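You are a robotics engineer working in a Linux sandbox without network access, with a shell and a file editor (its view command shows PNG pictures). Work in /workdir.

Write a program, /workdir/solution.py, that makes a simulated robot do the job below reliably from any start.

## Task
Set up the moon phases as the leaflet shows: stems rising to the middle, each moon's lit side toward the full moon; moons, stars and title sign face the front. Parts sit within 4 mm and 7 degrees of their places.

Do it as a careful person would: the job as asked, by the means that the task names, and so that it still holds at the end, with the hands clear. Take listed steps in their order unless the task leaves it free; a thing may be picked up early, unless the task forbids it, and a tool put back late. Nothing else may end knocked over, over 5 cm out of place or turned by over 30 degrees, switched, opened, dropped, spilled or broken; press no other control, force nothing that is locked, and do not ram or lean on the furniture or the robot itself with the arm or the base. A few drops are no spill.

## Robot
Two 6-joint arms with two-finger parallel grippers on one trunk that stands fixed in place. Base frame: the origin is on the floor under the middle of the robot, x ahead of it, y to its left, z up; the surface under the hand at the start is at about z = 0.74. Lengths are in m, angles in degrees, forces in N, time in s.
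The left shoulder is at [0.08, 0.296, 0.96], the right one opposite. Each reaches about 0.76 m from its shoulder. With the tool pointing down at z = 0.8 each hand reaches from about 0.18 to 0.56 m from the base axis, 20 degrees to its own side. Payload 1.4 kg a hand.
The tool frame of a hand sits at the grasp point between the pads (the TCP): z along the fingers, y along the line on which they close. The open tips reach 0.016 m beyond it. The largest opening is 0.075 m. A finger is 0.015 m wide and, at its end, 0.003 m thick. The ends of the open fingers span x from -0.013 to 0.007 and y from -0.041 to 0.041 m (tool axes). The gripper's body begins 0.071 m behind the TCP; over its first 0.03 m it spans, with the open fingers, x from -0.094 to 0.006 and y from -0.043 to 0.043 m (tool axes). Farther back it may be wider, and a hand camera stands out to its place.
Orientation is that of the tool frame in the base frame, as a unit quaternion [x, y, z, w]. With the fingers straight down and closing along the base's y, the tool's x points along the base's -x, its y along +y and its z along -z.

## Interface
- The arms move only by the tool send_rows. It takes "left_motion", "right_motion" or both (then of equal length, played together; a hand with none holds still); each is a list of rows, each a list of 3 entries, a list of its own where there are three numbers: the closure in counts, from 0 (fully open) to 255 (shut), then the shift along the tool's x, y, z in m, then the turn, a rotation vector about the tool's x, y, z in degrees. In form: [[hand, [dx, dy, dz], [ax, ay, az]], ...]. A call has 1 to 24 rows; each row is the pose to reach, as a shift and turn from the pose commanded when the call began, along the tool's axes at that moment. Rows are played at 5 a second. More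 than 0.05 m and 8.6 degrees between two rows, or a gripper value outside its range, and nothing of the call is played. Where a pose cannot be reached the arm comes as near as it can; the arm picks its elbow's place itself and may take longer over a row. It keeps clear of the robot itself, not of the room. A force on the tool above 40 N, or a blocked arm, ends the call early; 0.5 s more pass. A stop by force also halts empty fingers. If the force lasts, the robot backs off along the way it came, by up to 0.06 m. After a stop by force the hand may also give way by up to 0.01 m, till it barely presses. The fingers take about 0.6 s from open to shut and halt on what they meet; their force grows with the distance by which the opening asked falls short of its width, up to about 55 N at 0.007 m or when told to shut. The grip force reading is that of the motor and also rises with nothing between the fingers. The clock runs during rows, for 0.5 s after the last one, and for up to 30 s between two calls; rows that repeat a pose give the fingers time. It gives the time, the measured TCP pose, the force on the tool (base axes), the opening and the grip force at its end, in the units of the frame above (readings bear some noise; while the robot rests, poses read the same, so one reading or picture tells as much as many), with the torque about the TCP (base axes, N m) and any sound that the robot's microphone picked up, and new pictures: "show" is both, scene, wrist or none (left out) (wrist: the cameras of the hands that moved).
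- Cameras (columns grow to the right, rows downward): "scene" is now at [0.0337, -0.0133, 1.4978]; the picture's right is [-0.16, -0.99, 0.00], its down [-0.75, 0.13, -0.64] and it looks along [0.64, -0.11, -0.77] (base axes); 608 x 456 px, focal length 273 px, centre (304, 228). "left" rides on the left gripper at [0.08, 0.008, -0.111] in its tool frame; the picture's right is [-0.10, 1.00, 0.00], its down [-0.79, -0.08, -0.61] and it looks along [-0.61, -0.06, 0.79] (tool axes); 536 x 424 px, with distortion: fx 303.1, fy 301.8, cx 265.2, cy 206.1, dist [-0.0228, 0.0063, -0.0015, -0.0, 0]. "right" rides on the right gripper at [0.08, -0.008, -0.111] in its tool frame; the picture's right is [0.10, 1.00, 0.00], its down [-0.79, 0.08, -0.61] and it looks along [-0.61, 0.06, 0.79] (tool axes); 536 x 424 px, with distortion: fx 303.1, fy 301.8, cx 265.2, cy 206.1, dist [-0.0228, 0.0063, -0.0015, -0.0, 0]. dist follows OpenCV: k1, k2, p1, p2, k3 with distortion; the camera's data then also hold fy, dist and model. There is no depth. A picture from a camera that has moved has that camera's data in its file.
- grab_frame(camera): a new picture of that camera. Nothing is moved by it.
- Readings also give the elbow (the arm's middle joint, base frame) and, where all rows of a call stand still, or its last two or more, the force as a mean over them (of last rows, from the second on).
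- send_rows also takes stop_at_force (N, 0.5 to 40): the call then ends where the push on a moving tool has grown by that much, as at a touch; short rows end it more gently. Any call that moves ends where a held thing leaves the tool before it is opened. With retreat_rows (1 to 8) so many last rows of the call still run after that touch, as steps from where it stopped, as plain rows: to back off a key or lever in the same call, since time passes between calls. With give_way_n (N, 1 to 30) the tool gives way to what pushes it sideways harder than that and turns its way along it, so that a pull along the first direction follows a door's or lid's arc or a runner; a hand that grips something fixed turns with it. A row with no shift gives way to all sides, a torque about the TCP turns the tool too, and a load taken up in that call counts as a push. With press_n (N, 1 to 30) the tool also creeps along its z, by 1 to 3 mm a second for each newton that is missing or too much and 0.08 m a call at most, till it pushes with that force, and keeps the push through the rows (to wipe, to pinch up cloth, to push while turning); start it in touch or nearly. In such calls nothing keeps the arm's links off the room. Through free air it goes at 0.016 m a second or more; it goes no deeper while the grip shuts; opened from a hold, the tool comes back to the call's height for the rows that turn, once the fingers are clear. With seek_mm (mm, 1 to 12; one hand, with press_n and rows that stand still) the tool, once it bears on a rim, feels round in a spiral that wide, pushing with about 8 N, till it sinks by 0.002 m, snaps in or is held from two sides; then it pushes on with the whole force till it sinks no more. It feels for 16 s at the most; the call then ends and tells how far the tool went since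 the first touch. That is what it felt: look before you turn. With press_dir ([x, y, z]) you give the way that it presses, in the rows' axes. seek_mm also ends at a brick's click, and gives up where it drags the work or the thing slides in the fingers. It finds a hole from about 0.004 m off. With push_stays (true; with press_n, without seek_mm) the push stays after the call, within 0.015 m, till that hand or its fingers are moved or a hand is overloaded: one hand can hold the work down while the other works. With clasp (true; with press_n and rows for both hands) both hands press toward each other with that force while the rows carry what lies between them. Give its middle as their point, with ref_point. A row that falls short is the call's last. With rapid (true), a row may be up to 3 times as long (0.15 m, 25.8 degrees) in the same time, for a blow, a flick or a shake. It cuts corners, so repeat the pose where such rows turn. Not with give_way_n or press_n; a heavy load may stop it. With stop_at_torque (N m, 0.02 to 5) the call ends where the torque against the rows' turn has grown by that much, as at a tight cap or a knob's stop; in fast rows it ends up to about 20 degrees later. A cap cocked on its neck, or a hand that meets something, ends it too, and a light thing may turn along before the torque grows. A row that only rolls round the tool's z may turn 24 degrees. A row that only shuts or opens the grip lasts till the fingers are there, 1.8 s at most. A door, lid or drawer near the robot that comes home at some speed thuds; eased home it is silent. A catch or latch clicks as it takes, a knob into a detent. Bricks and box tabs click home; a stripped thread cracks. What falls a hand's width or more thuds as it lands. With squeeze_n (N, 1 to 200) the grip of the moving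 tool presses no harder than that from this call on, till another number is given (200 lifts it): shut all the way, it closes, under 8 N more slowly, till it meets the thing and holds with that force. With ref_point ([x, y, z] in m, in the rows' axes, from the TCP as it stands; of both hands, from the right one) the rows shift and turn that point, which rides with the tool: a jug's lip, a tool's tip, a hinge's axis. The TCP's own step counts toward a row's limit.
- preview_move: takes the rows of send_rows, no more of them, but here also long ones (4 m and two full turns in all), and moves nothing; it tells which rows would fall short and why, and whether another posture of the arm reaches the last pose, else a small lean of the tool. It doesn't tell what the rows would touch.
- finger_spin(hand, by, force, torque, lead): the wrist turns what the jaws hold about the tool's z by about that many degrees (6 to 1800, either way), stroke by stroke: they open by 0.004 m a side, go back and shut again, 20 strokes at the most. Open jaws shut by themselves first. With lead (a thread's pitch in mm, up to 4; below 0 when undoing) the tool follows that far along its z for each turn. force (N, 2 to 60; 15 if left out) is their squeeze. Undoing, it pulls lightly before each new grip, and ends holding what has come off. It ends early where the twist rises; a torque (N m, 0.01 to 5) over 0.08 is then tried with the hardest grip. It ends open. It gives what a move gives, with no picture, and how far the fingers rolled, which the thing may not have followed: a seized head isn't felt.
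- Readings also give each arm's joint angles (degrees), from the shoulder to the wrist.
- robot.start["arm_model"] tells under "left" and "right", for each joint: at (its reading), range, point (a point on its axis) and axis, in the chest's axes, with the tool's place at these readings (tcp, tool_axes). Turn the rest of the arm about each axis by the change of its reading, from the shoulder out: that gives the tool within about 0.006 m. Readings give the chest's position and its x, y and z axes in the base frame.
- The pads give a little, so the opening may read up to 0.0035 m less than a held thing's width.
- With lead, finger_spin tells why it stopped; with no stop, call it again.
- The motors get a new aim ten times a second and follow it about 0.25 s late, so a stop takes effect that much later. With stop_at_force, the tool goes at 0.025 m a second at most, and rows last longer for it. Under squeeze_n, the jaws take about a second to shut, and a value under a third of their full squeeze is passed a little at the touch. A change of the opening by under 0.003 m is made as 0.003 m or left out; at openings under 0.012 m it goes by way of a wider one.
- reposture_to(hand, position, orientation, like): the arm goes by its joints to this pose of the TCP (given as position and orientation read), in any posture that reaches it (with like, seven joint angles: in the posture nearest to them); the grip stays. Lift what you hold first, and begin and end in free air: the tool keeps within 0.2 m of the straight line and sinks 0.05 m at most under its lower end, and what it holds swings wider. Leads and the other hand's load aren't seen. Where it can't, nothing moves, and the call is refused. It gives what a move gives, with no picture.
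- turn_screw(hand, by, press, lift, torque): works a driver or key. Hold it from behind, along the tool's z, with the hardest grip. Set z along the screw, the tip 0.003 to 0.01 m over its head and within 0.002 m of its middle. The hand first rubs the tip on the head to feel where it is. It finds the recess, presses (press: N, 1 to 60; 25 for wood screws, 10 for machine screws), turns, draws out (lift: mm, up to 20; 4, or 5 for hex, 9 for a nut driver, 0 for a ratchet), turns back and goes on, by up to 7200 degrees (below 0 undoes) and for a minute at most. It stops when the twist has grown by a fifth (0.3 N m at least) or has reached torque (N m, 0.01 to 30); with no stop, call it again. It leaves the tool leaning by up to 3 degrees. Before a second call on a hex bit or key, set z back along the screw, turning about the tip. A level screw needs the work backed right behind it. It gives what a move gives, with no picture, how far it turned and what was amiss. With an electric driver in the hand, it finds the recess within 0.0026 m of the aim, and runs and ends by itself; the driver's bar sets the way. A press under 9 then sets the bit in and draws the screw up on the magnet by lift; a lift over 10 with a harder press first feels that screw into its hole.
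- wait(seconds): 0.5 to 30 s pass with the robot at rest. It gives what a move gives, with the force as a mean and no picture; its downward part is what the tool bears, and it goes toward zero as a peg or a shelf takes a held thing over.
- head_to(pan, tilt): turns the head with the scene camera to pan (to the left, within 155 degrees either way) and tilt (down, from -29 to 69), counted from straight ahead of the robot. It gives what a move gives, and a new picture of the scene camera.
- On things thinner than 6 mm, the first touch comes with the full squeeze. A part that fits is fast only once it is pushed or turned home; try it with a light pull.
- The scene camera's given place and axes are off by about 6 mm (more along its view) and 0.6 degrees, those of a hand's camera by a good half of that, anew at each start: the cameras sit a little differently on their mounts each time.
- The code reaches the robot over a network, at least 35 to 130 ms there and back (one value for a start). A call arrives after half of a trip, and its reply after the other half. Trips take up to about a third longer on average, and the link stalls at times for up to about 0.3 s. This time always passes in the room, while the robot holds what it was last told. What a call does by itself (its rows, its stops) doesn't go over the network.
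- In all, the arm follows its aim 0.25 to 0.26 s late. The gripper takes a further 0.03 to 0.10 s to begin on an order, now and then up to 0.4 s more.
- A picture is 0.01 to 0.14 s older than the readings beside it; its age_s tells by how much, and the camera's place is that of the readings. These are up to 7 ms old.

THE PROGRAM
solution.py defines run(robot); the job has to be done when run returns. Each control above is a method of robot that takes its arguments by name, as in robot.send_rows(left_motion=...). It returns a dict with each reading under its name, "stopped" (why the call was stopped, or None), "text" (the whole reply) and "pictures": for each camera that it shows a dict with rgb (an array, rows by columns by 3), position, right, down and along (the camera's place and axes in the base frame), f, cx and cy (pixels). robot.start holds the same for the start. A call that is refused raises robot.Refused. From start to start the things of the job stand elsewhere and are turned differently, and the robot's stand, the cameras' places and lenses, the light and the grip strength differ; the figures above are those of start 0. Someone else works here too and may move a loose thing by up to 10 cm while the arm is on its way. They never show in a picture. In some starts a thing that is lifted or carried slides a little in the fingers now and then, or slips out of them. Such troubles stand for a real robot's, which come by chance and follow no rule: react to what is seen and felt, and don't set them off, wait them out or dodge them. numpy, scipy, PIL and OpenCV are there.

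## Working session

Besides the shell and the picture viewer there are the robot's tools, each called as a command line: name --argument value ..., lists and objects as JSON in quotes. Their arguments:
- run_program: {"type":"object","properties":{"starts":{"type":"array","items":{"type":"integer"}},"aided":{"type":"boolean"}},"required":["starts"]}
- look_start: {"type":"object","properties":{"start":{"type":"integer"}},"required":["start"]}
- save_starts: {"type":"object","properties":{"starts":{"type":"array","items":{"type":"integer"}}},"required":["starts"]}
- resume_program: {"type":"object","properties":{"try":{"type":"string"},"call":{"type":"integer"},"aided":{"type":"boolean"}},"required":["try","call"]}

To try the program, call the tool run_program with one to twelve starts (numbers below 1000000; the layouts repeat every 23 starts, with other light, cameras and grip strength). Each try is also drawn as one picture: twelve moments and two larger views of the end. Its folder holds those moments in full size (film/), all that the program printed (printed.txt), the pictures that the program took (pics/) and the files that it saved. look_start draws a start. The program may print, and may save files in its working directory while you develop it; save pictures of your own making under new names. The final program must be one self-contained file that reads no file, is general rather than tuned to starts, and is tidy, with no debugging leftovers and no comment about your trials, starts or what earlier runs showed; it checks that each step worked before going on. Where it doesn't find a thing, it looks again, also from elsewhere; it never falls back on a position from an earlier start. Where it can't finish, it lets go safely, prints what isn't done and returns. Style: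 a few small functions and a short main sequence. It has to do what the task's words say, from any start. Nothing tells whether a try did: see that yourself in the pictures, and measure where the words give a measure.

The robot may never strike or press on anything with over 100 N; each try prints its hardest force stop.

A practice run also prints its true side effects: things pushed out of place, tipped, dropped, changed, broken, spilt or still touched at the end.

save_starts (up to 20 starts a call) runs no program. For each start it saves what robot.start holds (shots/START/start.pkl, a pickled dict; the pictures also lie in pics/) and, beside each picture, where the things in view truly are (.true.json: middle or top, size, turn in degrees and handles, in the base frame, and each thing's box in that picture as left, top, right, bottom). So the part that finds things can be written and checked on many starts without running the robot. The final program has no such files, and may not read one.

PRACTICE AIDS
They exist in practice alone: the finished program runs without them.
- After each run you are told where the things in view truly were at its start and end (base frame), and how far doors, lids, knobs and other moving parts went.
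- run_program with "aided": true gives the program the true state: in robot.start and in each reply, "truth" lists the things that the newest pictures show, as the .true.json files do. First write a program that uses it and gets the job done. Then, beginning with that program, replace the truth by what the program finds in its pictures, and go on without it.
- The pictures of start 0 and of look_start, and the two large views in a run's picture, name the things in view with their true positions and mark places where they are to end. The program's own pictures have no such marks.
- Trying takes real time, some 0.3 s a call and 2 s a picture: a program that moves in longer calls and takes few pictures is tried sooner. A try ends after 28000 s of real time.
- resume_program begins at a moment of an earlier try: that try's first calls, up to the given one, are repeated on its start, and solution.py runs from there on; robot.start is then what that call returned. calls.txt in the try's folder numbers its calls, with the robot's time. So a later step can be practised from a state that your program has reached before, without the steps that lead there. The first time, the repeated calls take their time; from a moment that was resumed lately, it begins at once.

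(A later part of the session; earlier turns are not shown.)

```bash
cd /workdir; cat src/g_steps.py
```

```text
# ---------------------------------------------------------------- taking and setting parts

def disturbed(part):
    """Poses that a part in its seat may have after a knock: turned, or tipped together with its stem."""
    poses = [part.pose @ turn("z", yaw) for yaw in range(-80, 90, 20) if part.period and not part.lean]
    if part.stem and part.on is part.stem.on:
        foot = part.on.pose @ upright(*put(part.place, [0, 0, -0.03]), yaw_of(part.local))
        poses += [foot @ turn("z", a) @ turn("x", 4) @ turn("z", -a) @ shift(z=0.03) for a in range(0, 360, 60)]
    return poses


def measure_standing(arm, part, views, loosely=False):
    """Refines the pose of a part that stands on a board, unless it is hidden; loosely, if it may not sit right."""
    board = part.on
    model = arm.view_of(part, part.pose, max(0.0, board.size[2] - part.local[2, 3] + 0.002))
    if sum(len(model(view.eye(part.pose))) for view in views) >= 14:
        play = np.array(part.play) * ([1.5, 1.5, 6, 1.5, 1.5, 1] if loosely else 1)
        seen, quality = fit(views, model, part.pose, play, (7, 5, 3, 2, 2)[not loosely:])
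        if len(views) > 1 and loosely and quality < 0.8:
            seen, quality = max([(seen, quality)] + [fit(views, model, T, play, (5, 3, 2, 2)) for T in disturbed(part)],
                                key=lambda found: found[1] + 0.06 * (found[0] is seen))
        if quality < 0.4 and board is arm.kit.moon_rack:
            seen, quality = search(views[0], model, part.pose, play * [2, 2, 1, 1, 1, 1], 14)
        if quality < (0.4 if loosely or part.stem else 0.27):
            raise Missing(part)
        part.local = inv(board.pose) @ seen


def look_at(arm, thing):
    view = arm.locate(thing.on or thing)
    if thing.on:
        measure_standing(arm, thing, [view])


def by_brass(shot, tone):
    """The picture with only those edges counting that lie next to brass or its glare."""
    return shot.changed(likely=cv2.dilate(colour_maps(shot, tone)[..., 1] + (shot.rgb[..., 1] > 228) * shot.free, np.ones((3, 3))))


def fit_held(arm, own, side, low):
    """The poses of a hand and of its load that fit this hand's picture and the other's, and the tallies of the fit."""
    part, stand, pads = arm.held, arm.kit.stand, arm.pose @ shift(z=0.006)
    to_part, to_stand, model = inv(pads) @ part.pose, inv(pads) @ stand.pose, arm.view_of(part, pads, low)
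    terms = [(side, model, lambda x: pads @ nudge(x[:6]) @ nudge(x[6:])),
             (own, model, lambda x: pads @ nudge(x[6:])),
             (arm.past_hands(own.changed(likely=np.ones_like(own.likely))), arm.kit.model(stand),
              lambda x: pads @ inv(nudge(x[:6])) @ to_stand)]
    x, tally = adjust(terms, [0.006, 0.006, 0.006, 1.5, 1.5, 1.5, 0.0015, 0.0007, 0.0015, 1, 2, 1], np.zeros(12))
    return pads @ nudge(x[:6]) @ shift(z=-0.006), shift(z=0.006) @ nudge(x[6:]) @ to_part, tally


def likeliest_slip(arm, views):
    """The pose in the hand that fits the pictures best, of all that a part gets by sliding and turning between the pads."""
    part, pads = arm.held, shift(z=0.006)
    slips = lattice(span(-0.012, 0.012, 0.0015), span(-0.033, 0.015, 0.0015), span(-45, 45, 2.5))
    along, model = part.local[:3, 2], arm.view_of(part, arm.pose)
    across = np.cross([0, 1, 0], along)
    moves = [pads @ turn("y", angle) @ shift(*a * across + b * along - pads[:3, 3]) for a, b, angle in slips]
    gripped = cdist((inv(moves @ part.local) @ pads)[:, :3, 3], part.points).min(1) < 0.009
    total = sum(votes(shot.past(arm.kit.but(part, part.stem)), model(shot.eye(arm.pose)), arm.pose @ moves) for shot in views)
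    return moves[((total - abs(slips) @ [200, 150, 0.2]) * gripped).argmax()] @ part.local


def measure_held(arm, views, low=0.0, carried=False):
    """Refines the poses of a hand and of its load by the pictures of both hands; tells whether the other one sees the load."""
    part = arm.held
    pair = [by_brass(shot, board_tone(shot, arm.kit.stand)) for shot in views] if isinstance(part, Stem) else views
    fits = [fit_held(arm, *pair, low)]
    if carried or share(fits[0][2][0]) < 0.6 and not low:
        part.local = likeliest_slip(arm, pair)
        fits.append(fit_held(arm, *pair, low))
    print("      merits", [(f[2][:2].ravel().round(), (f[2][:2] @ [1, -0.55]).sum().round()) for f in fits], between(fits[0][1], fits[-1][1])[:3] * 1000)
    true_pose, part.local, tally = fits[np.argmax([(f[2][:2] @ [1, -0.55]).sum() - 14 * k for k, f in enumerate(fits)])]
    arm.log(f"hand {share(tally).round(2)} {tally[0, 1]}", between(arm.pose, true_pose))
    arm.learn(true_pose)
    views[0].camera = arm.pose @ arm.mount
    return tally[0, 0] > 0.45 * tally[0, 1] - 3


def both_views(arm):
    return [each.locate(arm.kit.stand) for each in (arm, arm.other)]


def look_from(arm, spot, heading, tilt, distance=0.28, shunned=None):
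    """Brings the hand's camera to see a spot from near a heading and tilt, and not along the shunned heading."""
    cloud, options = near(arm.obstacles(), shift(*spot), 0.6), []
    for yaw, lean in itertools.product(range(-80, 81, 10), range(-10, 51, 10)):
        R = hand(heading + yaw, lean)
        for extra, aside in itertools.product((0, 0.04, 0.08, 0.12), (-0.3, 0, 0.3)):
            T = shift(*spot - put(R @ arm.mount, (distance + extra) * np.array([aside, -0.22, 0.975]))) @ R
            sight = np.degrees(np.arctan2(*(spot - (T @ arm.mount)[:3, 3])[1::-1]))
            along = 0 if shunned is None else max(0, 1 - abs(wrap(sight - shunned, 180)) / 25)
            options.append((-(wrap(sight - heading) / 60) ** 2 / 2 - abs(lean - tilt) / 200 - 2 * extra - abs(aside) / 2 - along, T))
    easy, best = arm.ease(np.array([T for _, T in options])), []
    for score, T in sorted([(s + min(e / 12, 1), T) for (s, T), e in zip(options, easy) if e > 4], key=lambda o: -o[0]):
        if len(best) < 6 or score > best[-1][0]:
            score -= 4 * max(0, 1 - arm.room(T, OPEN, cloud) / 0.03) + blindness(arm, T, spot, cloud)
            best = sorted(best + [(score, T)], key=lambda b: -b[0])[:6]
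    arm.travel(*[T for _, T in best], gap=OPEN)


def bearing(arm, spot):
    return np.degrees(np.arctan2(spot[1] - 0.3 * arm.side, spot[0] - 0.06))


def watch(arm, spot, aside=0):
    """Brings this hand's camera to see a spot at about a right angle to the other hand's view."""
    sight = spot - (arm.other.pose @ arm.other.mount)[:3, 3]
    across = np.degrees(np.arctan2(sight[1], sight[0])) + 90
    own = bearing(arm, spot)
    look_from(arm, spot, own + 0.8 * wrap(across - own, 180) + aside, 25, 0.22, yaw_of(arm.kit.stand.pose))


def standoff(arm, T, gap, least=0.04):
    """The nearest pose behind T that has room for the errors of a long move."""
    cloud = arm.kit.cloud()
    poses = [T @ shift(z=-back) for back in span(least, 0.1, 0.01)]
    poses = [P for P in poses if arm.ease(P) > 0] or poses[:1]
    return max(poses, key=lambda P: min(clearance(P, gap, cloud), 0.018))


def shut_on(arm, part, width, gap):
    arm.fingers(0)
    print("   opening", arm.opening)
    if not max(width - 0.0065, 0.001) < arm.opening < width + 0.004:
        arm.fingers(gap)
        raise Missing(part)
    arm.rest_here()


def grasp(arm, part, grip, width):
    """Brings the fingers round a standing part by sight, shuts them and checks that it is between them."""
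    cloud, part.tried = arm.kit.cloud(part, part.stem), [(arm, grip)]
    gap = width + SPARE * (2 if clearance(part.pose @ grip, width + 2 * SPARE, cloud) > 0.003 else 1.25)
    arm.other.park()
    arm.travel(standoff(arm, part.pose @ grip, gap), gap=gap)
    look_at(arm, part)
    arm.glide(part.pose @ grip @ shift(z=-0.04), part.pose @ grip @ shift(z=-0.025))
    for _ in range(4):
        arm.rest_here()
        look_at(arm, part)
        miss = between(arm.pose, part.pose @ grip)
        arm.log("grasp", miss)
        if abs(miss[1]) < 0.001 and norm(miss[:3]) < 0.003:
            break
        if norm(miss[:3]) < 0.01:
            arm.settle(part.pose @ grip, [0, 0, 0], 0.001)
        else:
            arm.glide(part.pose @ grip)
    if norm(between(arm.pose, part.pose @ grip)[:3]) > 0.008:
        raise Setback(f"the {arm.name} hand does not get to the {part.name}")
    shut_on(arm, part, width, gap)
    look_at(arm, part)
    offset = between(arm.pose, part.pose @ grip)
    arm.log("in hand", offset)
    part.on, part.local = arm, nudge(offset * [1, 0, 1, 0, 1, 0]) @ inv(grip)


def release(arm, part, width, watched=False):
    """Lets go of a part that sits in the stand, draws back and looks how it stands.

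    The leaning sign drops upright between the half open fingers, which then open wide so as not to tip it again.
    """
    stand = arm.kit.stand
    local = inv(stand.pose) @ part.pose
    part.on, part.local = stand, upright(*part.place[:3, 3], yaw_of(local))
    if part.lean:
        arm.relax()
        arm.fingers(0.0125)
    arm.fingers(0.024 if part.lean else width + SPARE)
    arm.glide(arm.pose @ shift(z=-0.025), standoff(arm, arm.pose, arm.gap))
    measure_standing(arm, part, both_views(arm) if watched else [arm.locate(stand)], loosely=True)
    arm.log("stands", between(part.place, part.local))


def right_up(arm, part):
    """A moon that is heavier on its lit side sags that way, so it is levered a little to its dark side."""
    if part.stem:
        seat, weight = upright(*put(arm.kit.stand.pose @ part.place, [0, 0, -0.004]), yaw_of(part.pose)), min(1 + part.terminator, 1)
        for out, lean in weight * np.array([(0.0035, 6), (0.001, 3)]):
            ways = [seat @ way @ inv(part.local) for way in (shift(-out) @ turn("y", -lean), shift(-out - lean / 2500))]
            arm.glide(max(ways, key=lambda T: min(arm.ease(T), 3)), step=0.002)


def entrance(kit, part, yaw):
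    """The pose of a part that is about to enter its hole, or to slip over its stem."""
    T = kit.stand.pose @ part.place @ upright(0, 0, part.depth, yaw) @ turn("x", part.lean)
    if part.stem:
        T[:3, 3] = put(part.stem.pose, [0, 0, part.stem.length])
    return T


def align(arm, part, yaw, offset):
    """Brings the held part to a pose given from its entrance, by the sight of both hands; tells whether they see it."""
    for attempt in range(5):
        views = both_views(arm)
        if not measure_held(arm, views, carried=attempt == 0):
            print("SETBACK (unseen in align)")
            return False
        if part.stem:
            measure_standing(arm, part.stem, views)
        goal = entrance(arm.kit, part, yaw) @ offset
        miss = between(goal, part.pose)
        arm.log("align", miss)
        if attempt and norm(miss[:2]) < 0.0009 and abs(miss[2]) < 0.0025 and norm(miss[3:]) < np.radians(1.5):
            break
        arm.settle(goal @ inv(part.local), part.local[:3, 3])
    return True


def sink(arm, part, mouth):
    """Lowers the held part in small steps, pushing only lightly; tells whether it went in."""
    lead = 0.0
    while True:
        sunk = mouth[2, 3] - part.pose[2, 3]
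        arm.log(f"sink {lead:.4f}", between(mouth, part.pose))
        if sunk > part.depth - 0.002 or lead > (0.012 if sunk > 0.002 else 0.0065):
            return sunk > 0.6 * part.depth
        step = 0.004 if sunk > 0.002 else 0.0025
        drift = (mouth - part.pose)[:2, 3]
        if norm(drift) > 0.006:
            return False
        arm.play([shift(*drift * k / 4, -step * k / 2) @ arm.aim for k in (1, 2)])
        lead += step - (mouth[2, 3] - part.pose[2, 3] - sunk)


def plug_in(arm, part, yaw, attempt):
    """One try at getting a pin into its hole or a socket over its stem."""
    aside = shift(*0.001 * np.array([(0, 0), (0, 0), (0, 0), (1, 0), (-1, 0), (0, 1), (0, -1)][attempt]))
    if not (align(arm, part, yaw, aside @ shift(z=0.003)) and sink(arm, part, entrance(arm.kit, part, yaw) @ aside)):
        return False
    seen = measure_held(arm, both_views(arm), 0 if part.stem else part.depth + 0.002)
    miss = between(entrance(arm.kit, part, yaw), part.pose)
    arm.log("seated", miss)
    return seen and norm(miss[:2]) < 0.0045 and miss[2] < -0.5 * part.depth


def slot_in(arm, sign, yaw, attempt):
    """One try at the slot: the end farther from the grip dips in first, then strokes along the slot work the rest in."""
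    far = 1 if inv(sign.local)[0, 3] < 0 else -1

    def at(x, y, z, pitch):
        return turn("x", -sign.lean) @ shift(far * x / 1000, y / 1000, z / 1000) @ turn("y", far * pitch) @ turn("x", sign.lean)

    def stroke(*goal):
        mouth = entrance(arm.kit, sign, yaw)
        arm.glide(mouth @ at(*goal) @ inv(sign.local), step=0.003)
        arm.log("slot", between(mouth @ turn("x", -sign.lean), sign.pose))
        return 1000 * between(mouth @ turn("x", -sign.lean), sign.pose)[1:3]
    behind = (1, 0, 2)[attempt % 3]
    if not align(arm, sign, yaw, at(-1, behind, 5, 1)):
        return False
    stroke(-1, behind, -3, 1)
    stroke(16, 0, -3, 1)
    for along, pull in ((10, 6), (-12, 9), (12, 12), (-12, 15), (12, 18)):
        behind, height = stroke(along, -pull, -5, 0)
        if height < -1.5 or behind < -3:
            break
    for along, down in ((-14, 6), (14, 7), (0, 13)):
        stroke(along, -1 - pull / 2, -down, 0)
    seen = measure_held(arm, both_views(arm), 0.005)
    ends = put(inv(arm.kit.stand.pose @ sign.place) @ sign.pose, [(-0.05, 0, 0), (0.05, 0, 0)])
    print("   ends", ends.ravel() * 1000)
    return seen and abs(ends[:, 1]).max() < 0.003 and ends[:, 2].max() < sign.depth - 0.002


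def insert(arm, part, yaw):
    mouth = entrance(arm.kit, part, yaw)
    arm.travel(mouth @ shift(z=0.02) @ inv(part.local))
    arm.locate(arm.kit.stand)
    for attempt in range(7):
        if attempt % 2 == 0:
            watch(arm.other, put(mouth, [0, 0, 0.005]), (0, -35, 35, 0)[attempt // 2])
        if (slot_in if part.lean else plug_in)(arm, part, yaw, attempt):
            return
        arm.draw_up(mouth[2, 3] + 0.012 - part.pose[2, 3])
    raise Setback(f"the {part.name} does not go in")


def pick(arms, part):
    arm, grip, width, yaw = plan_transfer(arms, part)
    print(part.name, arm.name, width, "tilt", round(lean_of(grip @ turn("y", 180))), grip[:3, 3], yaw, arms[0].merit)
    part.local = part.local @ turn("z", yaw)
    grasp(arm, part, grip, width)
    arm.glide(shift(z=0.035) @ arm.pose, step=0.006)


def place(arm, part):
    kit, width = arm.kit, arm.opening
    yaw = place_options(arm, part, inv(part.local), width, near(kit.cloud(part, part.stem), kit.stand.pose @ part.place))[1]
    print("   place", yaw)
    insert(arm, part, yaw)
    right_up(arm, part)
    release(arm, part, width, watched=True)


def off_front(part):
    return wrap(yaw_of(part.place) - yaw_of(part.local), part.period) if part.period else 0


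def off_place(part):
    return norm(put(part.local - part.place, [0, 0, part.middle])[:2])


def straight(part):
    return abs(off_front(part)) < 3.5 and (part.stem is None or off_place(part) < 0.0033)


def turn_held(arm, part, swing, end):
    """Turns a gripped part in its seat by about the swing, till its yaw is the end."""
    stand = arm.kit.stand
    seat = put(stand.pose @ part.place, [0, 0, -0.003])
    for _ in range(3):
        now = yaw_of(part.pose)
        swing += wrap(end - now - swing, part.period)
        arm.log(f"swing {swing:.1f}", between(stand.pose @ part.place, part.pose))
        if abs(swing) < 1:
            return
        arm.glide(*[upright(*seat, now + a) @ inv(part.local) for a in span(0, swing, 8)[1:]])
        arm.lag[[0, 4, 5]] = (joints(arm.side, arm.read) - joints(arm.side, arm.aim))[[0, 4, 5]]
        arm.locate(stand)
        swing = 0


def twist(arms, part):
    """Turns a part in its seat, in as many strokes as it takes, till it faces the front and stands upright."""
    for _ in range(6):
        if straight(part):
            return
        angle = off_front(part)
        arm, grip, width, swing = plan_twist(arms, part, angle)
        print(" twist", part.name, arm.name, width, "tilt", round(lean_of(grip @ turn("y", 180))), grip[:3, 3], angle, swing, arms[0].merit)
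        end = yaw_of(part.pose) + swing
        grasp(arm, part, grip, width)
        try:
            turn_held(arm, part, swing, end)
            right_up(arm, part)
        finally:
            release(arm, part, width)
    raise Setback(f"the {part.name} does not turn to the front")


def slide(arm, grip, route):
    """Slides the stand along a route with part of its weight taken up, leading it by as much as it trails."""
    stand, lead = arm.kit.stand, np.zeros(3)

    def short_of(T):
        return np.r_[(T - stand.pose)[:2, 3], wrap(yaw_of(T) - yaw_of(stand.pose))]
    grasp(arm, stand, grip, stand.size[1])
    try:
        for T in route[:-1:2] + route[-1:] * 4:
            if T is route[-1] and (abs(short_of(T)) < [0.005, 0.005, 2]).all():
                break
            x, y, yaw = np.clip(lead + 0.5 * short_of(T), [-0.045, -0.045, -10], [0.045, 0.045, 10])
            arm.glide(shift(x, y, 0.031) @ T @ turn("z", yaw) @ inv(stand.local))
            print("   slide", short_of(T) * [1000, 1000, 1], lead * [1000, 1000, 1])
            lead = np.clip(lead + 0.6 * short_of(T), [-0.035, -0.035, -8], [0.035, 0.035, 8])
            if (abs(short_of(T)) > [0.04, 0.04, 15]).any():
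                raise Setback("the stand does not follow")
    finally:
        stand.on, stand.local = None, level(stand.pose)
        arm.relax()
        arm.fingers(OPEN)
        arm.glide(arm.pose @ shift(z=-0.05))
```

```bash
cd /workdir; cat src/i_job.py; cat src/c_things.py
```

```text
# ---------------------------------------------------------------- the job

class Job:
    def __init__(self, robot):
        self.robot, self.kit, self.head_error, self.first_sight = robot, Kit(), np.zeros(3), None
        self.arms = [Arm(robot, self.kit, name) for name in ("left", "right")]
        self.arms[0].other, self.arms[1].other = self.arms[::-1]

    def survey(self):
        """Maps the table with the head camera, the arms out of the way."""
        for arm in self.arms:
            arm.park()
        for pan, tilt in ((0, 60), (15, 55), (-15, 55)):
            shot = Shot(self.robot.head_to(pan=pan, tilt=tilt)["pictures"]["scene"])
            shot.camera = shift(*self.head_error) @ shot.camera
            missing = map_table(self.kit, shot)
            if not missing:
                break
        if not all(board.known for board in missing):
            raise Setback("cannot find the " + " and the ".join(board.name for board in missing))
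        return shot

    def calibrate(self):
        """Lets each hand find its fingers and its rack, and shifts the map to where the hands see it."""
        for arm, rack in zip(self.arms, (self.kit.moon_rack, self.kit.stem_rack)):
            spot = put(rack.pose, [0, 0, 0.02])
            for heading in (0, 30, -30):
                look_from(arm, spot, bearing(arm, spot) + heading, 5)
                if arm.find_fingers():
                    break
                print("SETBACK (fingers not found)")
            arm.wood = board_tone(arm.past_hands(arm.locate(rack, wide=True)), rack)
        self.head_error = -np.mean([arm.error[6:] for arm in self.arms], 0) * [1, 1, 0]
        for thing in self.kit.boards + [self.kit.leaflet]:
            if thing.local is not None:
                thing.local = shift(*self.head_error) @ thing.local
        for arm in self.arms:
            arm.error[6:] += self.head_error
            arm.usual = arm.error.copy()

    def bring_stand(self):
        for _ in range(6):
            route, gain = stand_route(self.kit)
            print("route", len(route), gain, route[0][:2, 3], yaw_of(route[0]), route[-1][:2, 3], yaw_of(route[-1]))
            if gain < 1.5 or len(route) < 3:
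                return
            arm, grip, count = plan_slide(self.arms, route)
            slide(arm, grip, route[:count])
            self.survey()

    def find_moons(self):
        arm, rack, views = self.arms[0], self.kit.moon_rack, []
        spot = put(rack.pose, [0, 0, 0.035])
        for heading, tilt in ((-45, 20), (0, 30), (45, 20)):
            look_from(arm, spot, bearing(arm, spot) + heading, tilt)
            views.append(arm.past_hands(arm.locate(rack)))
        name_moons(self.kit, self.kit.moons, views)

    def prepare(self):
        for step in (self.survey, self.calibrate, self.find_moons, self.survey, self.bring_stand):
            self.persist(step)
        self.first_sight = self.survey()
        for part in self.kit.parts:
            part.seats = [(part.on, part.local), (self.kit.stand, part.place)]

    def likely_spots(self, part):
        """Where a lost part may be: in a seat, on the table or caught on other parts below where it was, or where something is new."""
        last, others = put(part.last_seen, [0, 0, part.middle]), self.kit.cloud(self.kit.leaflet)
        news = list(new_spots(self.kit, self.first_sight, self.survey(), last))
        seats = [put(board.pose @ local, [0, 0, part.middle]) for board, local in part.seats]
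        below = others[(norm((others - last)[:, :2], axis=1) < 0.04) & (others[:, 2] < last[2] + 0.03), 2].max(initial=0)
        return ([seat for seat in seats if norm(seat - last) < 0.01] + [news[0], np.r_[last[:2], TABLE + 0.02]]
                + [np.r_[last[:2], below]] * int(below > TABLE + 0.06) + news[1:])

    def find_part(self, part):
        """Searches the likely spots, from several sides, till the part is seen clearly; else takes the best that was seen."""
        if part.known:
            part.lose()
        spots, finds = self.likely_spots(part), [(0, None, None)]
        for heading, least in ((0, 0.56), (50, 0.5), (-50, 0.45)):
            for spot in spots:
                if finds[-1][0] < 0.68:
                    with suppress(Blocked):
                        finds.append(find_near(self.arms[int(spot[1] < 0)], part, spot, heading))
            quality, on, local = max(finds, key=lambda found: found[0])
            if quality > least:
                part.on, part.local = on, local
                print("   at rest", put(part.pose, [0, 0, part.middle]) * 1000, lean_of(part.pose))
                return
        raise Blocked(f"the {part.name} is nowhere to be seen")

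    def seated(self, part):
        return part.on is self.kit.stand and part.local[2, 3] < part.place[2, 3] + 0.0035 and lean_of(part.local) < 10

    def done(self, part):
        return self.seated(part) and straight(part)

    def set_part(self, part):
        if part.on is None:
            self.find_part(part)
        if part.on is None:
            retrieve(self.arms, part)
        elif part.on in self.kit.boards and not self.seated(part):
            pick(self.arms, part)
        if part.passing:
            hand_over(part.on, part)
        if part.on in self.arms:
            place(part.on, part)
        twist(self.arms, part)

    def build(self):
        """Sets the parts in their order. One that is blocked waits till another is set."""
        tries, waiting = dict.fromkeys(self.kit.parts, 0), []
        while True:
            ready = [part for part in self.kit.parts if not self.done(part) and tries[part] < 7 and part not in waiting
                     and (part.stem is None or self.done(part.stem))]
            if not ready:
                return
            part = ready[0]
            tries[part] += 1
            try:
                self.set_part(part)
                waiting.clear()
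            except Setback as setback:
                self.recover(setback, part)
                if part.on in self.arms and tries[part] in (4, 7):
                    self.persist(lay_down, part.on, part)
                elif part.on not in self.arms and isinstance(setback, Blocked):
                    tries[part] -= part.known
                    waiting.append(part)

    def inspect(self, aside):
        """Looks at the stand from four places and measures what is on it; a part that is not seen there is lost."""
        stand, views, maps = self.kit.stand, [], []
        for arm in self.arms:
            arm.other.park()
            for along, heading in ((-0.02, -5), (0.08, -35)):
                look_from(arm, put(stand.pose, [-along * arm.side, 0, 0.11]), yaw_of(stand.pose) + 90 + heading * arm.side + aside, 20)
                views.append(arm.past_hands(arm.locate(stand)))
                maps.append(colour_maps(views[-1], arm.wood))
        self.arms[1].park()
        crowned = [moon.stem for moon in self.kit.moons if moon.on is stand]
        for part in self.kit.parts:
            if part.on is stand and part not in crowned:
                try:
                    measure_standing(self.arms[0], part, views, loosely=True)
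                    self.arms[0].log("final " + part.name, between(part.place, part.local))
                    print("      ", true_error(self.kit, part), "off", off_place(part) * 1000)
                except Missing:
                    print("SETBACK missing at the end", part.name)
                    part.lose()
        for moon in self.kit.moons:
            if moon.on is stand and lit_side_wrong(moon, views, maps):
                print("SETBACK lit side wrong", moon.name)
                moon.local = moon.local @ turn("z", 180)

    def recover(self, setback, thing):
        """Draws back, notes what has failed or gone missing and maps the table anew."""
        print("SETBACK", setback)
        thing.failed, thing.tried = thing.failed + thing.tried, []
        if isinstance(setback, Missing) and setback.part is thing and thing.on not in self.arms and thing in self.kit.parts:
            thing.lose()
        for last in (False, False, True):
            for arm in self.arms:
                arm.retreat()
                arm.error, arm.last_fix = arm.usual.copy(), np.zeros(3)
            with suppress(*[] if last else [Setback]):
                return self.survey()

    def persist(self, step, *args):
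        for _ in range(3):
            try:
                return step(*args)
            except Setback as setback:
                self.recover(setback, self.kit.stand)
        return step(*args)

    def withdraw(self):
        """Puts down what a hand still holds and takes both hands clear."""
        for arm in self.arms:
            if arm.held:
                with suppress(Setback):
                    lay_down(arm, arm.held)
        for arm in self.arms:
            with suppress(Setback):
                arm.park()

    def undone(self):
        return [part.name for part in self.kit.parts if not self.done(part)]


def run(robot):
    job = Job(robot)
    try:
        job.prepare()
        job.build()
        for aside in (0, 25, -25, 0):
            job.persist(job.inspect, aside)
            if not job.undone():
                break
            job.build()
    except Setback as setback:
        print("Gave up:", setback)
    job.withdraw()
    if job.undone():
        print("Not done:", ", ".join(job.undone()))


# ---------------------------------------------------------------- the things of the kit

class Thing:
    """Something that stands on the table, rests on another thing or rides in a hand."""
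    lean = 0

    def __init__(self, name):
        self.name, self.on, self.local, self.stem = name, None, None, None
        self.passing, self.last_seen, self.seats, self.tried, self.failed = False, None, [], [], []

    def misgiving(self, arm, grip):
        """A penalty for a grip like one that has failed on this thing."""
        return 0.3 * sum(other is arm and norm(between(grip, used) * [100, 100, 100, 4, 4, 4]) < 1 for other, used in self.failed)

    def lose(self):
        self.last_seen, self.on, self.local, self.passing = self.pose, None, None, False

    @property
    def pose(self):
        return self.local if self.on is None else self.on.pose @ self.local

    @property
    def known(self):
        return self.local is not None and getattr(self.on, "known", True)


class Board(Thing):
    """The stand, a rack or the slotted block; marks are the edges of its holes and slots."""

    def __init__(self, name, size, marks=()):
        super().__init__(name)
        self.size, self.marks = size, list(marks)
        self.points = lattice(*[span(-s / 2, s / 2, 0.008) for s in size[:2]], size[2:])

    def edges(self, eye):
        return np.vstack([box(eye, self.size)] + self.marks)


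def cylinder(radius, low, high):
    return np.vstack([hole(0, 0, z, radius)[:, :3] for z in (low, high)])


def grips(width, heights, yaws, tilts, offsets=(0,)):
    """Ways to hold a part 10 mm behind the fingertips: the tool's pose in the part's frame, and the width."""
    return [(shift(x, 0, z) @ hand(yaw, tilt) @ shift(z=-0.006), width)
            for x, z, yaw, tilt in itertools.product(offsets, heights, yaws, tilts)]


def passing_grips(width, heights, yaws, depth, frame=np.eye(4)):
    """Ways to take a lying part at one end with the very fingertips, only to pass it to the other hand."""
    tilts = [side * tilt for side in (1, -1) for tilt in range(60, 121, 10)]
    return [(frame @ T @ shift(z=depth - 0.01), width) for T, _ in grips(width, heights, yaws, tilts)]


class Stem(Thing):
    period, depth, play = 0, 0.018, [0.0003, 0.0003, 0.0003, 2, 2, 0.01]

    def __init__(self, length):
        super().__init__(f"{length * 1000:.0f} mm stem")
        self.length, self.middle = length, length / 2
        self.points = lattice((-0.003, 0.003), (-0.003, 0.003), span(0, length, 0.005))
        self.solids = [cylinder(0.004, 0, length)]
        self.cores = [faces_of(cylinder(0.0032, 0.001, length - 0.001))]
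        heights = [z for z in (length - 0.012, length - 0.028, length - 0.044) if z > 0.035]
        self.grips = grips(0.008, heights, [0], range(15, 61, 5))
        self.passing_grips = passing_grips(0.008, np.arange(0.009, length / 2 - 0.012, 0.016), range(0, 360, 10), 0.004)

    def edges(self, eye, low=0.0):
        if isinstance(self.on, Arm) and not self.passing:
            return rod(eye, 0.004, low, max(low + 0.004, inv(self.local)[2, 3] - 0.012), foot=low == 0, step=0.002)
        return rod(eye, 0.004, low, self.length, foot=low == 0, top=True)


class Star(Thing):
    period, depth, middle, play = 180, 0.018, 0.040, [0.0003, 0.0003, 0.0003, 2, 2, 5]

    def __init__(self):
        super().__init__("star")
        angles, radii = np.radians(90 + 36 * np.arange(10)), np.tile([0.0158, 0.007], 5)
        self.outline = np.c_[radii * np.cos(angles), np.zeros(10), self.middle + radii * np.sin(angles)]
        self.solids = [np.vstack([self.outline + [0, y, 0] for y in (-0.004, 0.004)]),
                       cylinder(0.004, 0, 0.03)]
        self.cores = [faces_of(np.vstack([self.outline[np.array([1, 3, 5, 7, 9, tip])] * 0.9 + [0, y, self.middle / 10]
                                          for y in (-0.0035, 0.0035)])) for tip in range(0, 10, 2)]
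        self.cores.append(faces_of(cylinder(0.0032, 0.001, 0.03)))
        self.points = np.vstack([self.solids[0], lattice((-0.003, 0.003), (-0.003, 0.003), span(0, 0.03, 0.005))])
        self.grips = (grips(0.008, [self.middle + 0.002, self.middle + 0.007], (0, 180), range(0, 56, 5))
                      + grips(0.030, [self.middle + 0.005], (90, -90), range(15, 56, 5)))
        self.passing_grips = passing_grips(0.008, [0.008], range(0, 360, 10), 0.004)

    def edges(self, eye, low=0.0):
        near = np.array([0, 0.004 * np.sign(eye[1]), 0])
        edges = [rod(eye, 0.004, low, 0.029, foot=low == 0)]
        after = np.roll(self.outline, -1, 0)
        facing = (np.cross([0, 1, 0], after - self.outline) * (eye - after)).sum(1) > 0
        for i, (a, b) in enumerate(zip(self.outline, after)):
            edges.append(line(a + near, b + near, 0.002))
            if facing[i]:
                edges.append(line(a - near, b - near, 0.002))
            if facing[i] or facing[i - 1]:
                edges.append(line(a - near, a + near, 0.0015))
        edges = np.vstack(edges)
        on_pin = (abs(edges[:, 0]) < 0.004) & (abs(edges[:, 2] - 0.0325) < 0.003)
        return unhidden(edges[~on_pin], eye, [(np.eye(4), faces) for faces in self.cores])


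class Moon(Thing):
    """terminator is where the lit part begins, in radii along x: -1 for the full moon."""
    depth, middle, radius, play = 0.0125, 0.037, 0.022, [0.0015, 0.0015, 0.0003, 1.5, 2, 5]

    def __init__(self, name, terminator):
        super().__init__(name)
        self.terminator, self.period = terminator, 180 if terminator == -1 else 360
        rim = self.rim(np.arange(0, 360, 15), 0)[:, :3]
        self.solids = [np.vstack([rim + [0, y, 0] for y in (-0.0045, 0.0045)]),
                       cylinder(0.007, 0, 0.016)]
        self.cores = [faces_of(np.vstack([self.rim(np.arange(0, 360, 20), y, 0.0212)[:, :3] for y in (-0.0026, 0.0026)])),
                      faces_of(cylinder(0.0062, 0.0005, 0.016))]
        inner = lattice(span(-0.012, 0.012, 0.008), (-0.0045, 0.0045), self.middle + span(-0.012, 0.012, 0.008))
        self.points = np.vstack(self.solids + [inner])
        self.grips = (grips(0.009, [self.middle + 0.01, self.middle + 0.017], (0, 180), range(0, 56, 5))
                      + grips(0.044, [self.middle], (90, -90), range(15, 56, 5)))
        self.passing_grips = passing_grips(0.014, [0.006], range(0, 360, 10), 0.007)

    def rim(self, degrees, y, radius=radius):
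        return arc(np.array([0, y, self.middle]), radius, degrees, v=(0, 0, 1))

    def edges(self, eye, low=0.0):
        near, angles = np.sign(eye[1]), np.arange(-68, 249, 8)
        outward = np.c_[np.cos(np.radians(angles)), np.zeros(len(angles)), np.sin(np.radians(angles))]
        facing = outward @ (eye - [0, 0, self.middle]) > self.radius
        lit = (outward[:, 0] > 0) | (self.terminator == -1)
        edges = [rod(eye, 0.007, 0, 0.012, foot=True, step=0.002), self.rim(angles[facing], -0.003 * near),
                 self.rim(angles[facing == lit], 0.003 * near), self.rim(angles[lit & ~facing], 0.0045 * near, 0.0215)]
        if self.terminator > -1 and abs(eye[1]) > 0.15 * norm(eye):
            edges.append(self.rim(span(-60, 60, 10), 0.0045 * near, 0.0215) * [self.terminator, 1, 1, self.terminator, 1, 1])
        return unhidden(np.vstack(edges), eye, [(np.eye(4), faces) for faces in self.cores])


class Sign(Thing):
    """It goes in leaning to the front, so that the gripper's body clears the moons."""
    lean = 12
    period, depth, middle, size, play = 360, 0.008, 0.014, (0.1, 0.004, 0.028), [0.001, 0.0005, 0.0003, 3, 0.2, 0.5]

    def __init__(self):
        super().__init__("title sign")
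        self.points = lattice(span(-0.05, 0.05, 0.005), (-0.002, 0.002), (0, 0.014, 0.028))
        self.solids = [lattice((-0.05, 0.05), (-0.002, 0.002), (0, 0.028))]
        self.cores = [faces_of(lattice((-0.049, 0.049), (-0.0015, 0.0015), (0.001, 0.027)))]
        self.grips = grips(0.004, [0.027], (0, 180), range(0, 31, 5), (-0.02, 0, 0.02))
        self.passing_grips = passing_grips(0.028, (-0.04, 0.04), (90, -90), 0.002, shift(z=0.014) @ turn("y", 90))

    def edges(self, eye, low=0.0):
        edges = box(eye, self.size, 0.003)
        return edges[edges[:, 2] >= low]


HOLE_Y, SLOT_Y, STAND_TOP = 0.010, -0.021, 0.026
STEMS = [(0.116, 0, (0, 1)), (0.094, 0.05, (1, 0)), (0.094, -0.05, (1, 1)), (0.072, 0.1, (-1, 0)),
         (0.072, -0.1, (-1, 1)), (0.05, 0.15, (0, -1)), (0.05, -0.15, (-1, -1))]
STARS = [(-0.195, (0, 0)), (0.195, (1, -1))]
MOONS = [("full moon", -1), ("gibbous moon", -0.5), ("half moon", 0), ("crescent moon", 0.5)]
# The robot's own plate and shoulders, and the room's door beside the table.
FIXTURES = [lattice((0.11, 0.135, 0.16), span(-0.42, 0.42, 0.015), (0.8, 0.85, 0.9)),
            lattice((0.11, 0.14), span(-0.15, 0.15, 0.015), (0.93, 0.96)),
            *[hole(0.06, y, z, 0.07)[:, :3] for y in (-0.3, 0.3) for z in span(0.92, 1.1, 0.03)],
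            lattice(span(0.0, 0.24, 0.03), [-0.53], span(0.75, 1.3, 0.03))]


class Kit:
    """All things and where they are believed to be. A part's place is its goal in the stand's frame."""

    def __init__(self):
        slot = [line((-0.0505, SLOT_Y + y, STAND_TOP), (0.0505, SLOT_Y + y, STAND_TOP), 0.005) for y in (-0.0023, 0.0023)]
        slot += [line((x, SLOT_Y - 0.001, STAND_TOP), (x, SLOT_Y + 0.001, STAND_TOP), 0.0004) for x in (-0.0505, 0.0505)]
        holes = [hole(x, HOLE_Y, STAND_TOP - 0.0015, 0.0043) for x in [s[1] for s in STEMS] + [s[0] for s in STARS]]
        self.stand = Board("stand", (0.43, 0.064, STAND_TOP), slot + holes)
        self.stem_rack = Board("stem rack", (0.15, 0.185, 0.018), [
            hole(x, y - 0.0025, 0.0172, 0.0046) for x, y in lattice((-0.055, 0, 0.055), (-0.065, 0, 0.065))])
        self.moon_rack = Board("moon rack", (0.15, 0.22, 0.014))
        self.block = Board("slotted block", (0.12, 0.032, 0.014))
        self.leaflet = Thing("leaflet")
        self.boards = [self.stand, self.stem_rack, self.moon_rack, self.block]
        self.stems, self.stars, self.moons, self.sign = [], [], [], Sign()
        for length, x, cell in STEMS:
            self.stems.append(self.racked(Stem(length), x, cell))
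            moon = Moon(*MOONS[round(abs(x) / 0.05)])
            moon.stem = self.stems[-1]
            moon.place = moon.stem.place @ upright(0, 0, length - Moon.depth, 180 * (x > 0))
            self.moons.append(moon)
        self.stars = [self.racked(Star(), x, cell) for x, cell in STARS]
        self.sign.on, self.sign.local = self.block, shift(z=0.006)
        self.sign.place = shift(0, SLOT_Y, STAND_TOP - Sign.depth)
        self.parts = self.stems + self.moons + self.stars + [self.sign]

    def racked(self, part, x, cell):
        part.on, part.local = self.stem_rack, shift(0.055 * cell[0], 0.065 * cell[1] - 0.0025, 0.004)
        part.place = shift(x, HOLE_Y, STAND_TOP - part.depth)
        return part

    def but(self, *parts):
        return [part for part in self.parts if part not in parts]

    def emptied(self, board):
        """Whether all the parts that began on a board have left it."""
        own = [part for part in self.parts if part.seats and part.seats[0][0] is board]
        return bool(own) and all(part.on is not board for part in own)

    def model(self, board):
        """Edge model of a board with the parts that are on it."""
        parts = [p for p in self.parts if p.on is board]
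        cores = [(p.local, faces) for p in parts for faces in p.cores]

        def edges(eye):
            found = [moved(p.local, p.edges(put(inv(p.local), eye), board.size[2] - p.local[2, 3] + 0.002)) for p in parts]
            return unhidden(np.vstack([board.edges(eye)] + found), eye, cores)
        return edges

    def cloud(self, *skip):
        """Points on all that a hand must keep clear of."""
        things = [t for t in self.boards + self.parts + [self.leaflet] if t not in skip and t.known]
        return np.vstack([put(t.pose, t.points) for t in things] + FIXTURES)
```

```bash
cd /workdir; cat src/e_arm.py; cat dev/sol_whole.py; cat dev/res.sh; cat dev/sm.sh
```

```text
# ---------------------------------------------------------------- one arm

class Arm:
    """An arm whose readings are corrected by what its camera sees.

    error holds six joint offsets and a shift that lead from the read pose to the true one.
    lag is how far the joints trail their aim.
    """

    def __init__(self, robot, kit, name):
        self.robot, self.kit, self.name, self.side = robot, kit, name, 1 if name == "left" else -1
        self.note(robot.start)
        self.aim, self.gap, self.lag, self.error = self.read, OPEN, np.zeros(6), np.zeros(9)
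        self.usual, self.wood, self.last_fix = np.zeros(9), None, np.zeros(3)
        self.doubt = np.diag(np.r_[1, 1.5, 1.5, 2, 2, 2.5, 0.012, 0.012, 0.004] ** 2)
        self.mount = inv(self.read) @ Shot(robot.start["pictures"][name]).camera

    def note(self, reply):
        self.read = pose(Rotation.from_quat(reply[self.name + "_orientation"]), reply[self.name + "_position"])
        self.opening, self.angles = reply[self.name + "_finger_gap"], reply[self.name + "_joint angles"]

    def corrected(self, error):
        return shift(*error[6:]) @ tool_pose(self.side, joints(self.side, self.read) + error[:6])

    @property
    def pose(self):
        return self.corrected(self.error)

    @property
    def held(self):
        return next((part for part in self.kit.parts if part.on is self), None)

    @property
    def rest(self):
        return np.array([22 * self.side, -15, 95, 80, 0, 0])

    @property
    def parked(self):
        return abs(joints(self.side, self.pose) - self.rest).max() < 6

    def ease(self, T):
        """Degrees to the nearest joint limit; the stretched elbow counts as a wide limit."""
        q = joints(self.side, shift(*-self.usual[6:]) @ T) - self.usual[:6]
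        return np.minimum(np.minimum(q - JOINT_LOW, JOINT_HIGH - q).min(-1), (q[..., 2] - 24) / 2.5)

    def obstacles(self):
        hull = np.vstack(finger_corners(self.other.opening) + [BODY_POINTS])
        return np.vstack([self.kit.cloud(self.held), put(self.other.pose, hull)])

    def clearance(self, T, gap, cloud, load=None):
        """Clearance of the hand at T, of its wrist and of its forearm."""
        balls = np.vstack(link_balls(self.side, T)[1:3])
        gaps = cdist(cloud[cloud[:, 2] > balls[:, 2].min() - 0.09], balls[:, :3]) - balls[:, 3]
        return min(clearance(T, gap, cloud, load), gaps.min(initial=1) + 0.004)

    def room(self, T, gap, cloud, load=None):
        """Clearance at T, also from the other arm, even if that draws back."""
        others = [(self.other.side, self.other.pose @ shift(z=-back)) for back in (0, 0.05)]
        return min(self.clearance(T, gap, cloud, load), min(arm_gap((self.side, T), other) for other in others) - 0.015)

    def learn(self, true_pose):
        """Kalman step that makes the corrected pose agree with the one that the camera gave."""
        self.doubt += np.diag(np.r_[[0.2] * 6, [0.002] * 3] ** 2)
        for _ in range(2):
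            now = self.pose
            J = np.stack([between(now, self.corrected(self.error + step)) for step in np.eye(9) * 1e-4], 1) / 1e-4
            gain = self.doubt @ J.T @ inv(J @ self.doubt @ J.T + np.eye(6) * 1e-10)
            self.error = self.error + gain @ between(now, true_pose)
        self.doubt -= gain @ J @ self.doubt

    def joints_for(self, T):
        return joints(self.side, shift(*-self.error[6:]) @ T) - self.error[:6] - self.lag

    def rows(self, aims):
        """The aims as rows; their turns go on steadily past a half turn."""
        rows, last = [], np.zeros(3)
        for step in (between(self.aim, T) for T in aims):
            angle = np.degrees(step[3:])
            last = min(angle, angle * (1 - 360 / (norm(angle) + 1e-9)), key=lambda way: norm(way - last))
            rows.append([int(round(255 * (1 - self.gap / OPEN))), step[:3].tolist(), last.tolist()])
        return {self.name + "_motion": rows}

    def can_play(self, aims):
        return "fall short" not in self.robot.preview_move(**self.rows(aims[::-(1 + len(aims) // 24)][::-1]))["text"]

    def play(self, aims, gap=None):
        """Sends a list of aims as rows. A stop or a pose out of reach is a setback."""
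        self.gap = self.gap if gap is None else min(gap, OPEN)
        for first in range(0, len(aims), 20):
            try:
                reply = self.robot.send_rows(**self.rows(aims[first:first + 20]))
            except self.robot.Refused as refusal:
                raise Setback(f"{self.name} arm: {refusal}") from None
            self.note(reply)
            self.aim = aims[first:first + 20][-1]
            trouble = reply["stopped"] or "out of reach" in reply["text"] and "a pose is out of reach"
            if self.held and (self.opening < 0.0015 or "left the tool" in reply["text"]):
                trouble = f"the {self.held.name} has slipped out"
                self.held.lose()
            if trouble:
                self.aim, self.lag = self.read, np.zeros(6)
                raise Setback(f"{self.name} arm: {trouble}")

    def ramp(self, q, step=0.035, twist=7):
        """Aims on the joints' straight way to each of the joint vectors q in turn."""
        aims, last = [], joints(self.side, self.aim)
        for goal in np.clip(q, JOINT_LOW + 0.5, JOINT_HIGH - 0.5):
            probes = [tool_pose(self.side, last + (goal - last) * k / 8) for k in range(9)]
            moves = np.array([between(a, b) for a, b in zip(probes, probes[1:])])
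            count = 1 + int(8 * max(norm(moves[:, :3], axis=1).max() / step,
                                    np.degrees(norm(moves[:, 3:], axis=1).max()) / twist))
            aims += [tool_pose(self.side, last + (goal - last) * (k + 1) / count) for k in range(count)]
            last = goal
        return aims

    def glide(self, *path, step=0.012, gap=None):
        """Short moves through the given poses."""
        aims = self.ramp([self.joints_for(T) for T in path], step, 5)
        self.play(aims + aims[-1:], gap)

    def sidle(self, goal):
        """A short move that ends with the unloaded joints turning the same way each time, so that their play is alike."""
        q = self.joints_for(goal)
        aims = self.ramp([q + SIDLE, q], 0.012, 5)
        self.play(aims + aims[-1:])

    def rest_here(self):
        """Takes the present lag as given, so that the next move starts from where the hand truly is."""
        self.lag = joints(self.side, self.read) - joints(self.side, self.aim)

    def relax(self):
        """Aims at where the hand is, so that it pushes no more."""
        self.lag = np.zeros(6)
        self.play(self.ramp([joints(self.side, self.read)], 0.008, 3))

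    def settle(self, goal, tip, tolerance=0.0006):
        """Comes down onto a pose with every joint moving the same way each time, till the tip is there."""
        for trust in (1, 0.6, 0.5, 0.4, 0.4, 0.4):
            q, lag = self.joints_for(goal), self.lag
            rise = self.joints_for(shift(z=0.008) @ goal) - q
            back = rise + np.r_[0.6, 0.5 * np.sign(rise[1:4]), 0.9, 0.9]
            self.play(self.ramp([q + back * share for share in (1, 1, 0.65, 0.35, 0.15, 0.05, 0, 0)]))
            if norm((self.aim - self.read)[:3, 3]) > 0.025:
                raise Setback(f"something is in the {self.name} hand's way")
            self.rest_here()
            miss = put(self.pose, tip) - put(goal, tip)
            if norm(miss[:2]) < tolerance and abs(miss[2]) < 0.002:
                return
            self.lag = lag + trust * (self.lag - lag)

    def fingers(self, gap):
        self.play([self.aim] * 3, gap)

    def draw_up(self, height):
        """Lifts a held part straight out of its seat, easing it round so that it does not jam."""
        start, lead = self.pose, 0.0
        while self.pose[2, 3] < start[2, 3] + height:
            if lead > 0.035:
                raise Setback(f"the {self.held.name} is stuck")
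            was, rock = self.pose[2, 3], 0.002 * (lead > 0.018)
            drift = (start - self.pose)[:2, 3] / 2
            self.play([shift(*drift * k / 4 + rock * np.array(way), 0.0015 * k) @ self.aim
                       for k, way in enumerate(((1, 1), (-1, 1), (-1, -1), (0, 0)), 1)])
            lead += 0.006 - (self.pose[2, 3] - was)
        self.rest_here()

    def retreat(self):
        """Stops pushing and draws back: upward with a load, else along the opened fingers."""
        with suppress(Setback):
            self.relax()
            if self.held:
                self.draw_up(0.025)
            elif not self.parked:
                self.fingers(max(self.gap, self.opening + SPARE))
                self.glide(self.pose @ shift(z=-0.035))

    def way_room(self, way, gap, cloud, load):
        """How much more room than needed there is on a way through joint vectors; less is needed near its ends."""
        legs = [a + (b - a) * k for a, b in zip(way, way[1:]) for k in span(0, 1, 3 / (abs(b - a).max() + 3))]
        poses = [tool_pose(self.side, q) for q in legs]
        needed = [min(0.03, 0.004 + 0.25 * min(norm((T - end)[:3, 3]) for end in (poses[0], poses[-1]))) for T in poses]
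        return min(self.room(T, gap, cloud, load) - need for T, need in zip(poses, needed))

    def way_to(self, goal, gap):
        """Aims for a longer way, with the shoulder raised as far as it takes to keep clear of everything."""
        self.lag, held = np.zeros(6), self.held
        cloud, load = self.obstacles(), held and put(held.local, held.points[::3])
        start, end = joints(self.side, self.pose), joints(self.side, goal)
        lifts, rise = sorted(itertools.product((0, 8, 16, 28, 42), repeat=2), key=sum), np.array([0, -1, 0, 0.7, 0, 0])
        best, detours = (-1, None), np.random.default_rng(0).normal(0, 9, (2 * len(lifts), 2, 6))
        for (up, down), (out, back) in zip(lifts * 3, [(0, 0)] * len(lifts) + list(detours)):
            way = [start, *np.clip([start + out + up * rise, end + back + down * rise], WAY_LOW, JOINT_HIGH - 4), end]
            room = self.way_room(way, max(self.opening, gap or 0), cloud, load)
            if room > best[0]:
                aims = self.ramp([self.joints_for(tool_pose(self.side, q)) for q in way[1:]])
                if self.can_play(aims):
                    best = room, aims + aims[-1:]
                    chosen = way
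            if best[0] >= -0.008 * np.any(out):
                break
        if -1 < best[0] < -0.002: print("   tight way", self.name, round(best[0], 3), self.why(chosen, max(self.opening, gap or 0), cloud, load))
        return best[1]

    def travel(self, *goals, gap=None):
        """Goes to the first of the goals to which there is a way."""
        for goal in goals:
            aims = self.way_to(goal, gap)
            if aims:
                return self.play(aims, gap)
        raise Blocked(f"the {self.name} arm finds no way")

    def park(self):
        """Raises the hand out of the head camera's view and out of the other arm's way."""
        if not self.parked:
            self.travel(tool_pose(self.side, self.rest))
            if abs(joints(self.side, self.read) - joints(self.side, self.aim)).max() > 2:
                self.restate_aim()

    def restate_aim(self):
        """Rows are relative, so one that fell short leaves the robot's aim off this one for good; an absolute move mends that."""
        print("   restate", self.name, joints(self.side, self.read) - joints(self.side, self.aim))
        with suppress(self.robot.Refused):
            self.note(self.robot.reposture_to(hand=self.name, position=self.aim[:3, 3].tolist(), like=list(self.angles),
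                                              orientation=Rotation.from_matrix(self.aim[:3, :3]).as_quat().tolist()))

    def look(self):
        """A new picture, placed by the corrected pose. A stretched arm is given time to come to rest."""
        if joints(self.side, self.read)[2] < 32:
            self.note(self.robot.wait(seconds=1.5))
        reply = self.robot.grab_frame(camera=self.name)
        shot = Shot(reply["pictures"][self.name])
        shot.camera = self.pose @ self.mount
        return shot

    def view_of(self, part, frame, low=0.0):
        """Edge model, about a frame that rides with the part, of what hands and neighbours leave in view of it."""
        to_part, to_frame = inv(frame) @ part.pose, inv(frame)
        solids = [(to_frame @ p.pose, faces) for p in self.kit.parts if p.known for faces in p.cores]
        for arm in (self, self.other):
            sides = [arm.pose @ np.diag([1, sign, 1, 1]) @ shift(y=arm.opening / 2) for sign in (1, -1)]
            solids += [(to_frame @ T, faces) for T in sides for faces in FINGER_FACES] + [(to_frame @ arm.pose, BODY_FACES[0])]
        return lambda eye: unhidden(moved(to_part, part.edges(put(inv(to_part), eye), low)), eye, solids)

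    def find_fingers(self):
        """Corrects the camera's mount by the outline of the open fingers; tells whether it found them."""
        ends = [(ends + [0, self.opening / 2, 0]) * [1, sign, 1] for ends in FINGER_OUTLINE for sign in (1, -1)]
        outline = np.vstack([line(*pair, min(0.003, norm(pair[1] - pair[0]) / 4)) for pair in ends])
        seen, quality = search(self.look(), lambda eye: outline, self.pose, [0.005] * 3 + [0.35] * 3, 20,
                               zooms=span(0.91, 1.09, 0.03))
        if quality > 0.75:
            self.mount = inv(seen) @ self.pose @ self.mount
        return quality > 0.75

    def past_hands(self, shot):
        """A picture without what the hands and their loads cover."""
        for arm in (self, self.other):
            load = [put(arm.held.local, solid) for solid in arm.held.solids] if arm.held else []
            shot = shot.without(arm.pose, finger_corners(arm.opening) + BODY[:1] + load)
        return shot

    def locate(self, board, wide=False):
        """Takes a picture, fits a board in it and corrects the arm's pose, and the picture's, by it."""
        shot, model = self.look(), self.kit.model(board)
        middle = shift(*put(inv(board.pose), self.pose[:3, 3]))

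        def about_hand(eye):
            return moved(inv(middle), model(put(middle, eye)))
        way_since = norm(middle[:3, 3] - self.last_fix)
        guess, spread = board.pose @ middle, np.array([0.01, 0.01, 0.01, 2, 2, 3]) * min(0.25 + way_since / 0.15, 1)
        seen, quality = search(self.past_hands(shot), about_hand, guess, spread, 70 if wide else 30, span(-4, 4, 2), (0.95, 1, 1.05))
        self.quality = quality
        if quality < 0.36:
            raise Setback(f"the {board.name} is not where it was")
        self.learn(guess @ inv(seen) @ self.pose)
        shot.camera, self.last_fix = self.pose @ self.mount, put(inv(board.pose), self.pose[:3, 3])
        return shot
exec(open('/workdir/dev/lib.py').read()); exec(open('/workdir/dev/hooks.py').read())
def run(robot):
    G['job']=Job(Spy(robot)); whole(G['job'])
# res.sh run call 'python statements'
d=$(ls -d /workdir/runs/$1* | head -1); f=$d/dbg/c$2.pkl; [ -n "$4" ] && f=$4
cat > /workdir/solution.py <<EOT
exec(open('/workdir/dev/lib.py').read()); exec(open('/workdir/dev/hooks.py').read())
def run(robot):
    job=restore('$f',Spy(robot)); kit=job.kit
    $3
    whole(job,False)
EOT
for r in /workdir/runs/$1_start*; do echo "$(basename $r): $(grep CHECK $r/dbg/log.txt | sed "s/ moon//g; s/yaw //g; s/tilt /t/g; s/'//g; s/star 3[89][0-9.]*mm[^,]*,//; s/title sign unseen//" | cut -c1-200) ends=$(grep -c ' ends ' $r/dbg/log.txt) parts=$(grep -c ^PART $r/dbg/log.txt) minq=$(grep -o ' q 0\.[0-9]*' $r/dbg/log.txt | sort | head -1)"; done
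```

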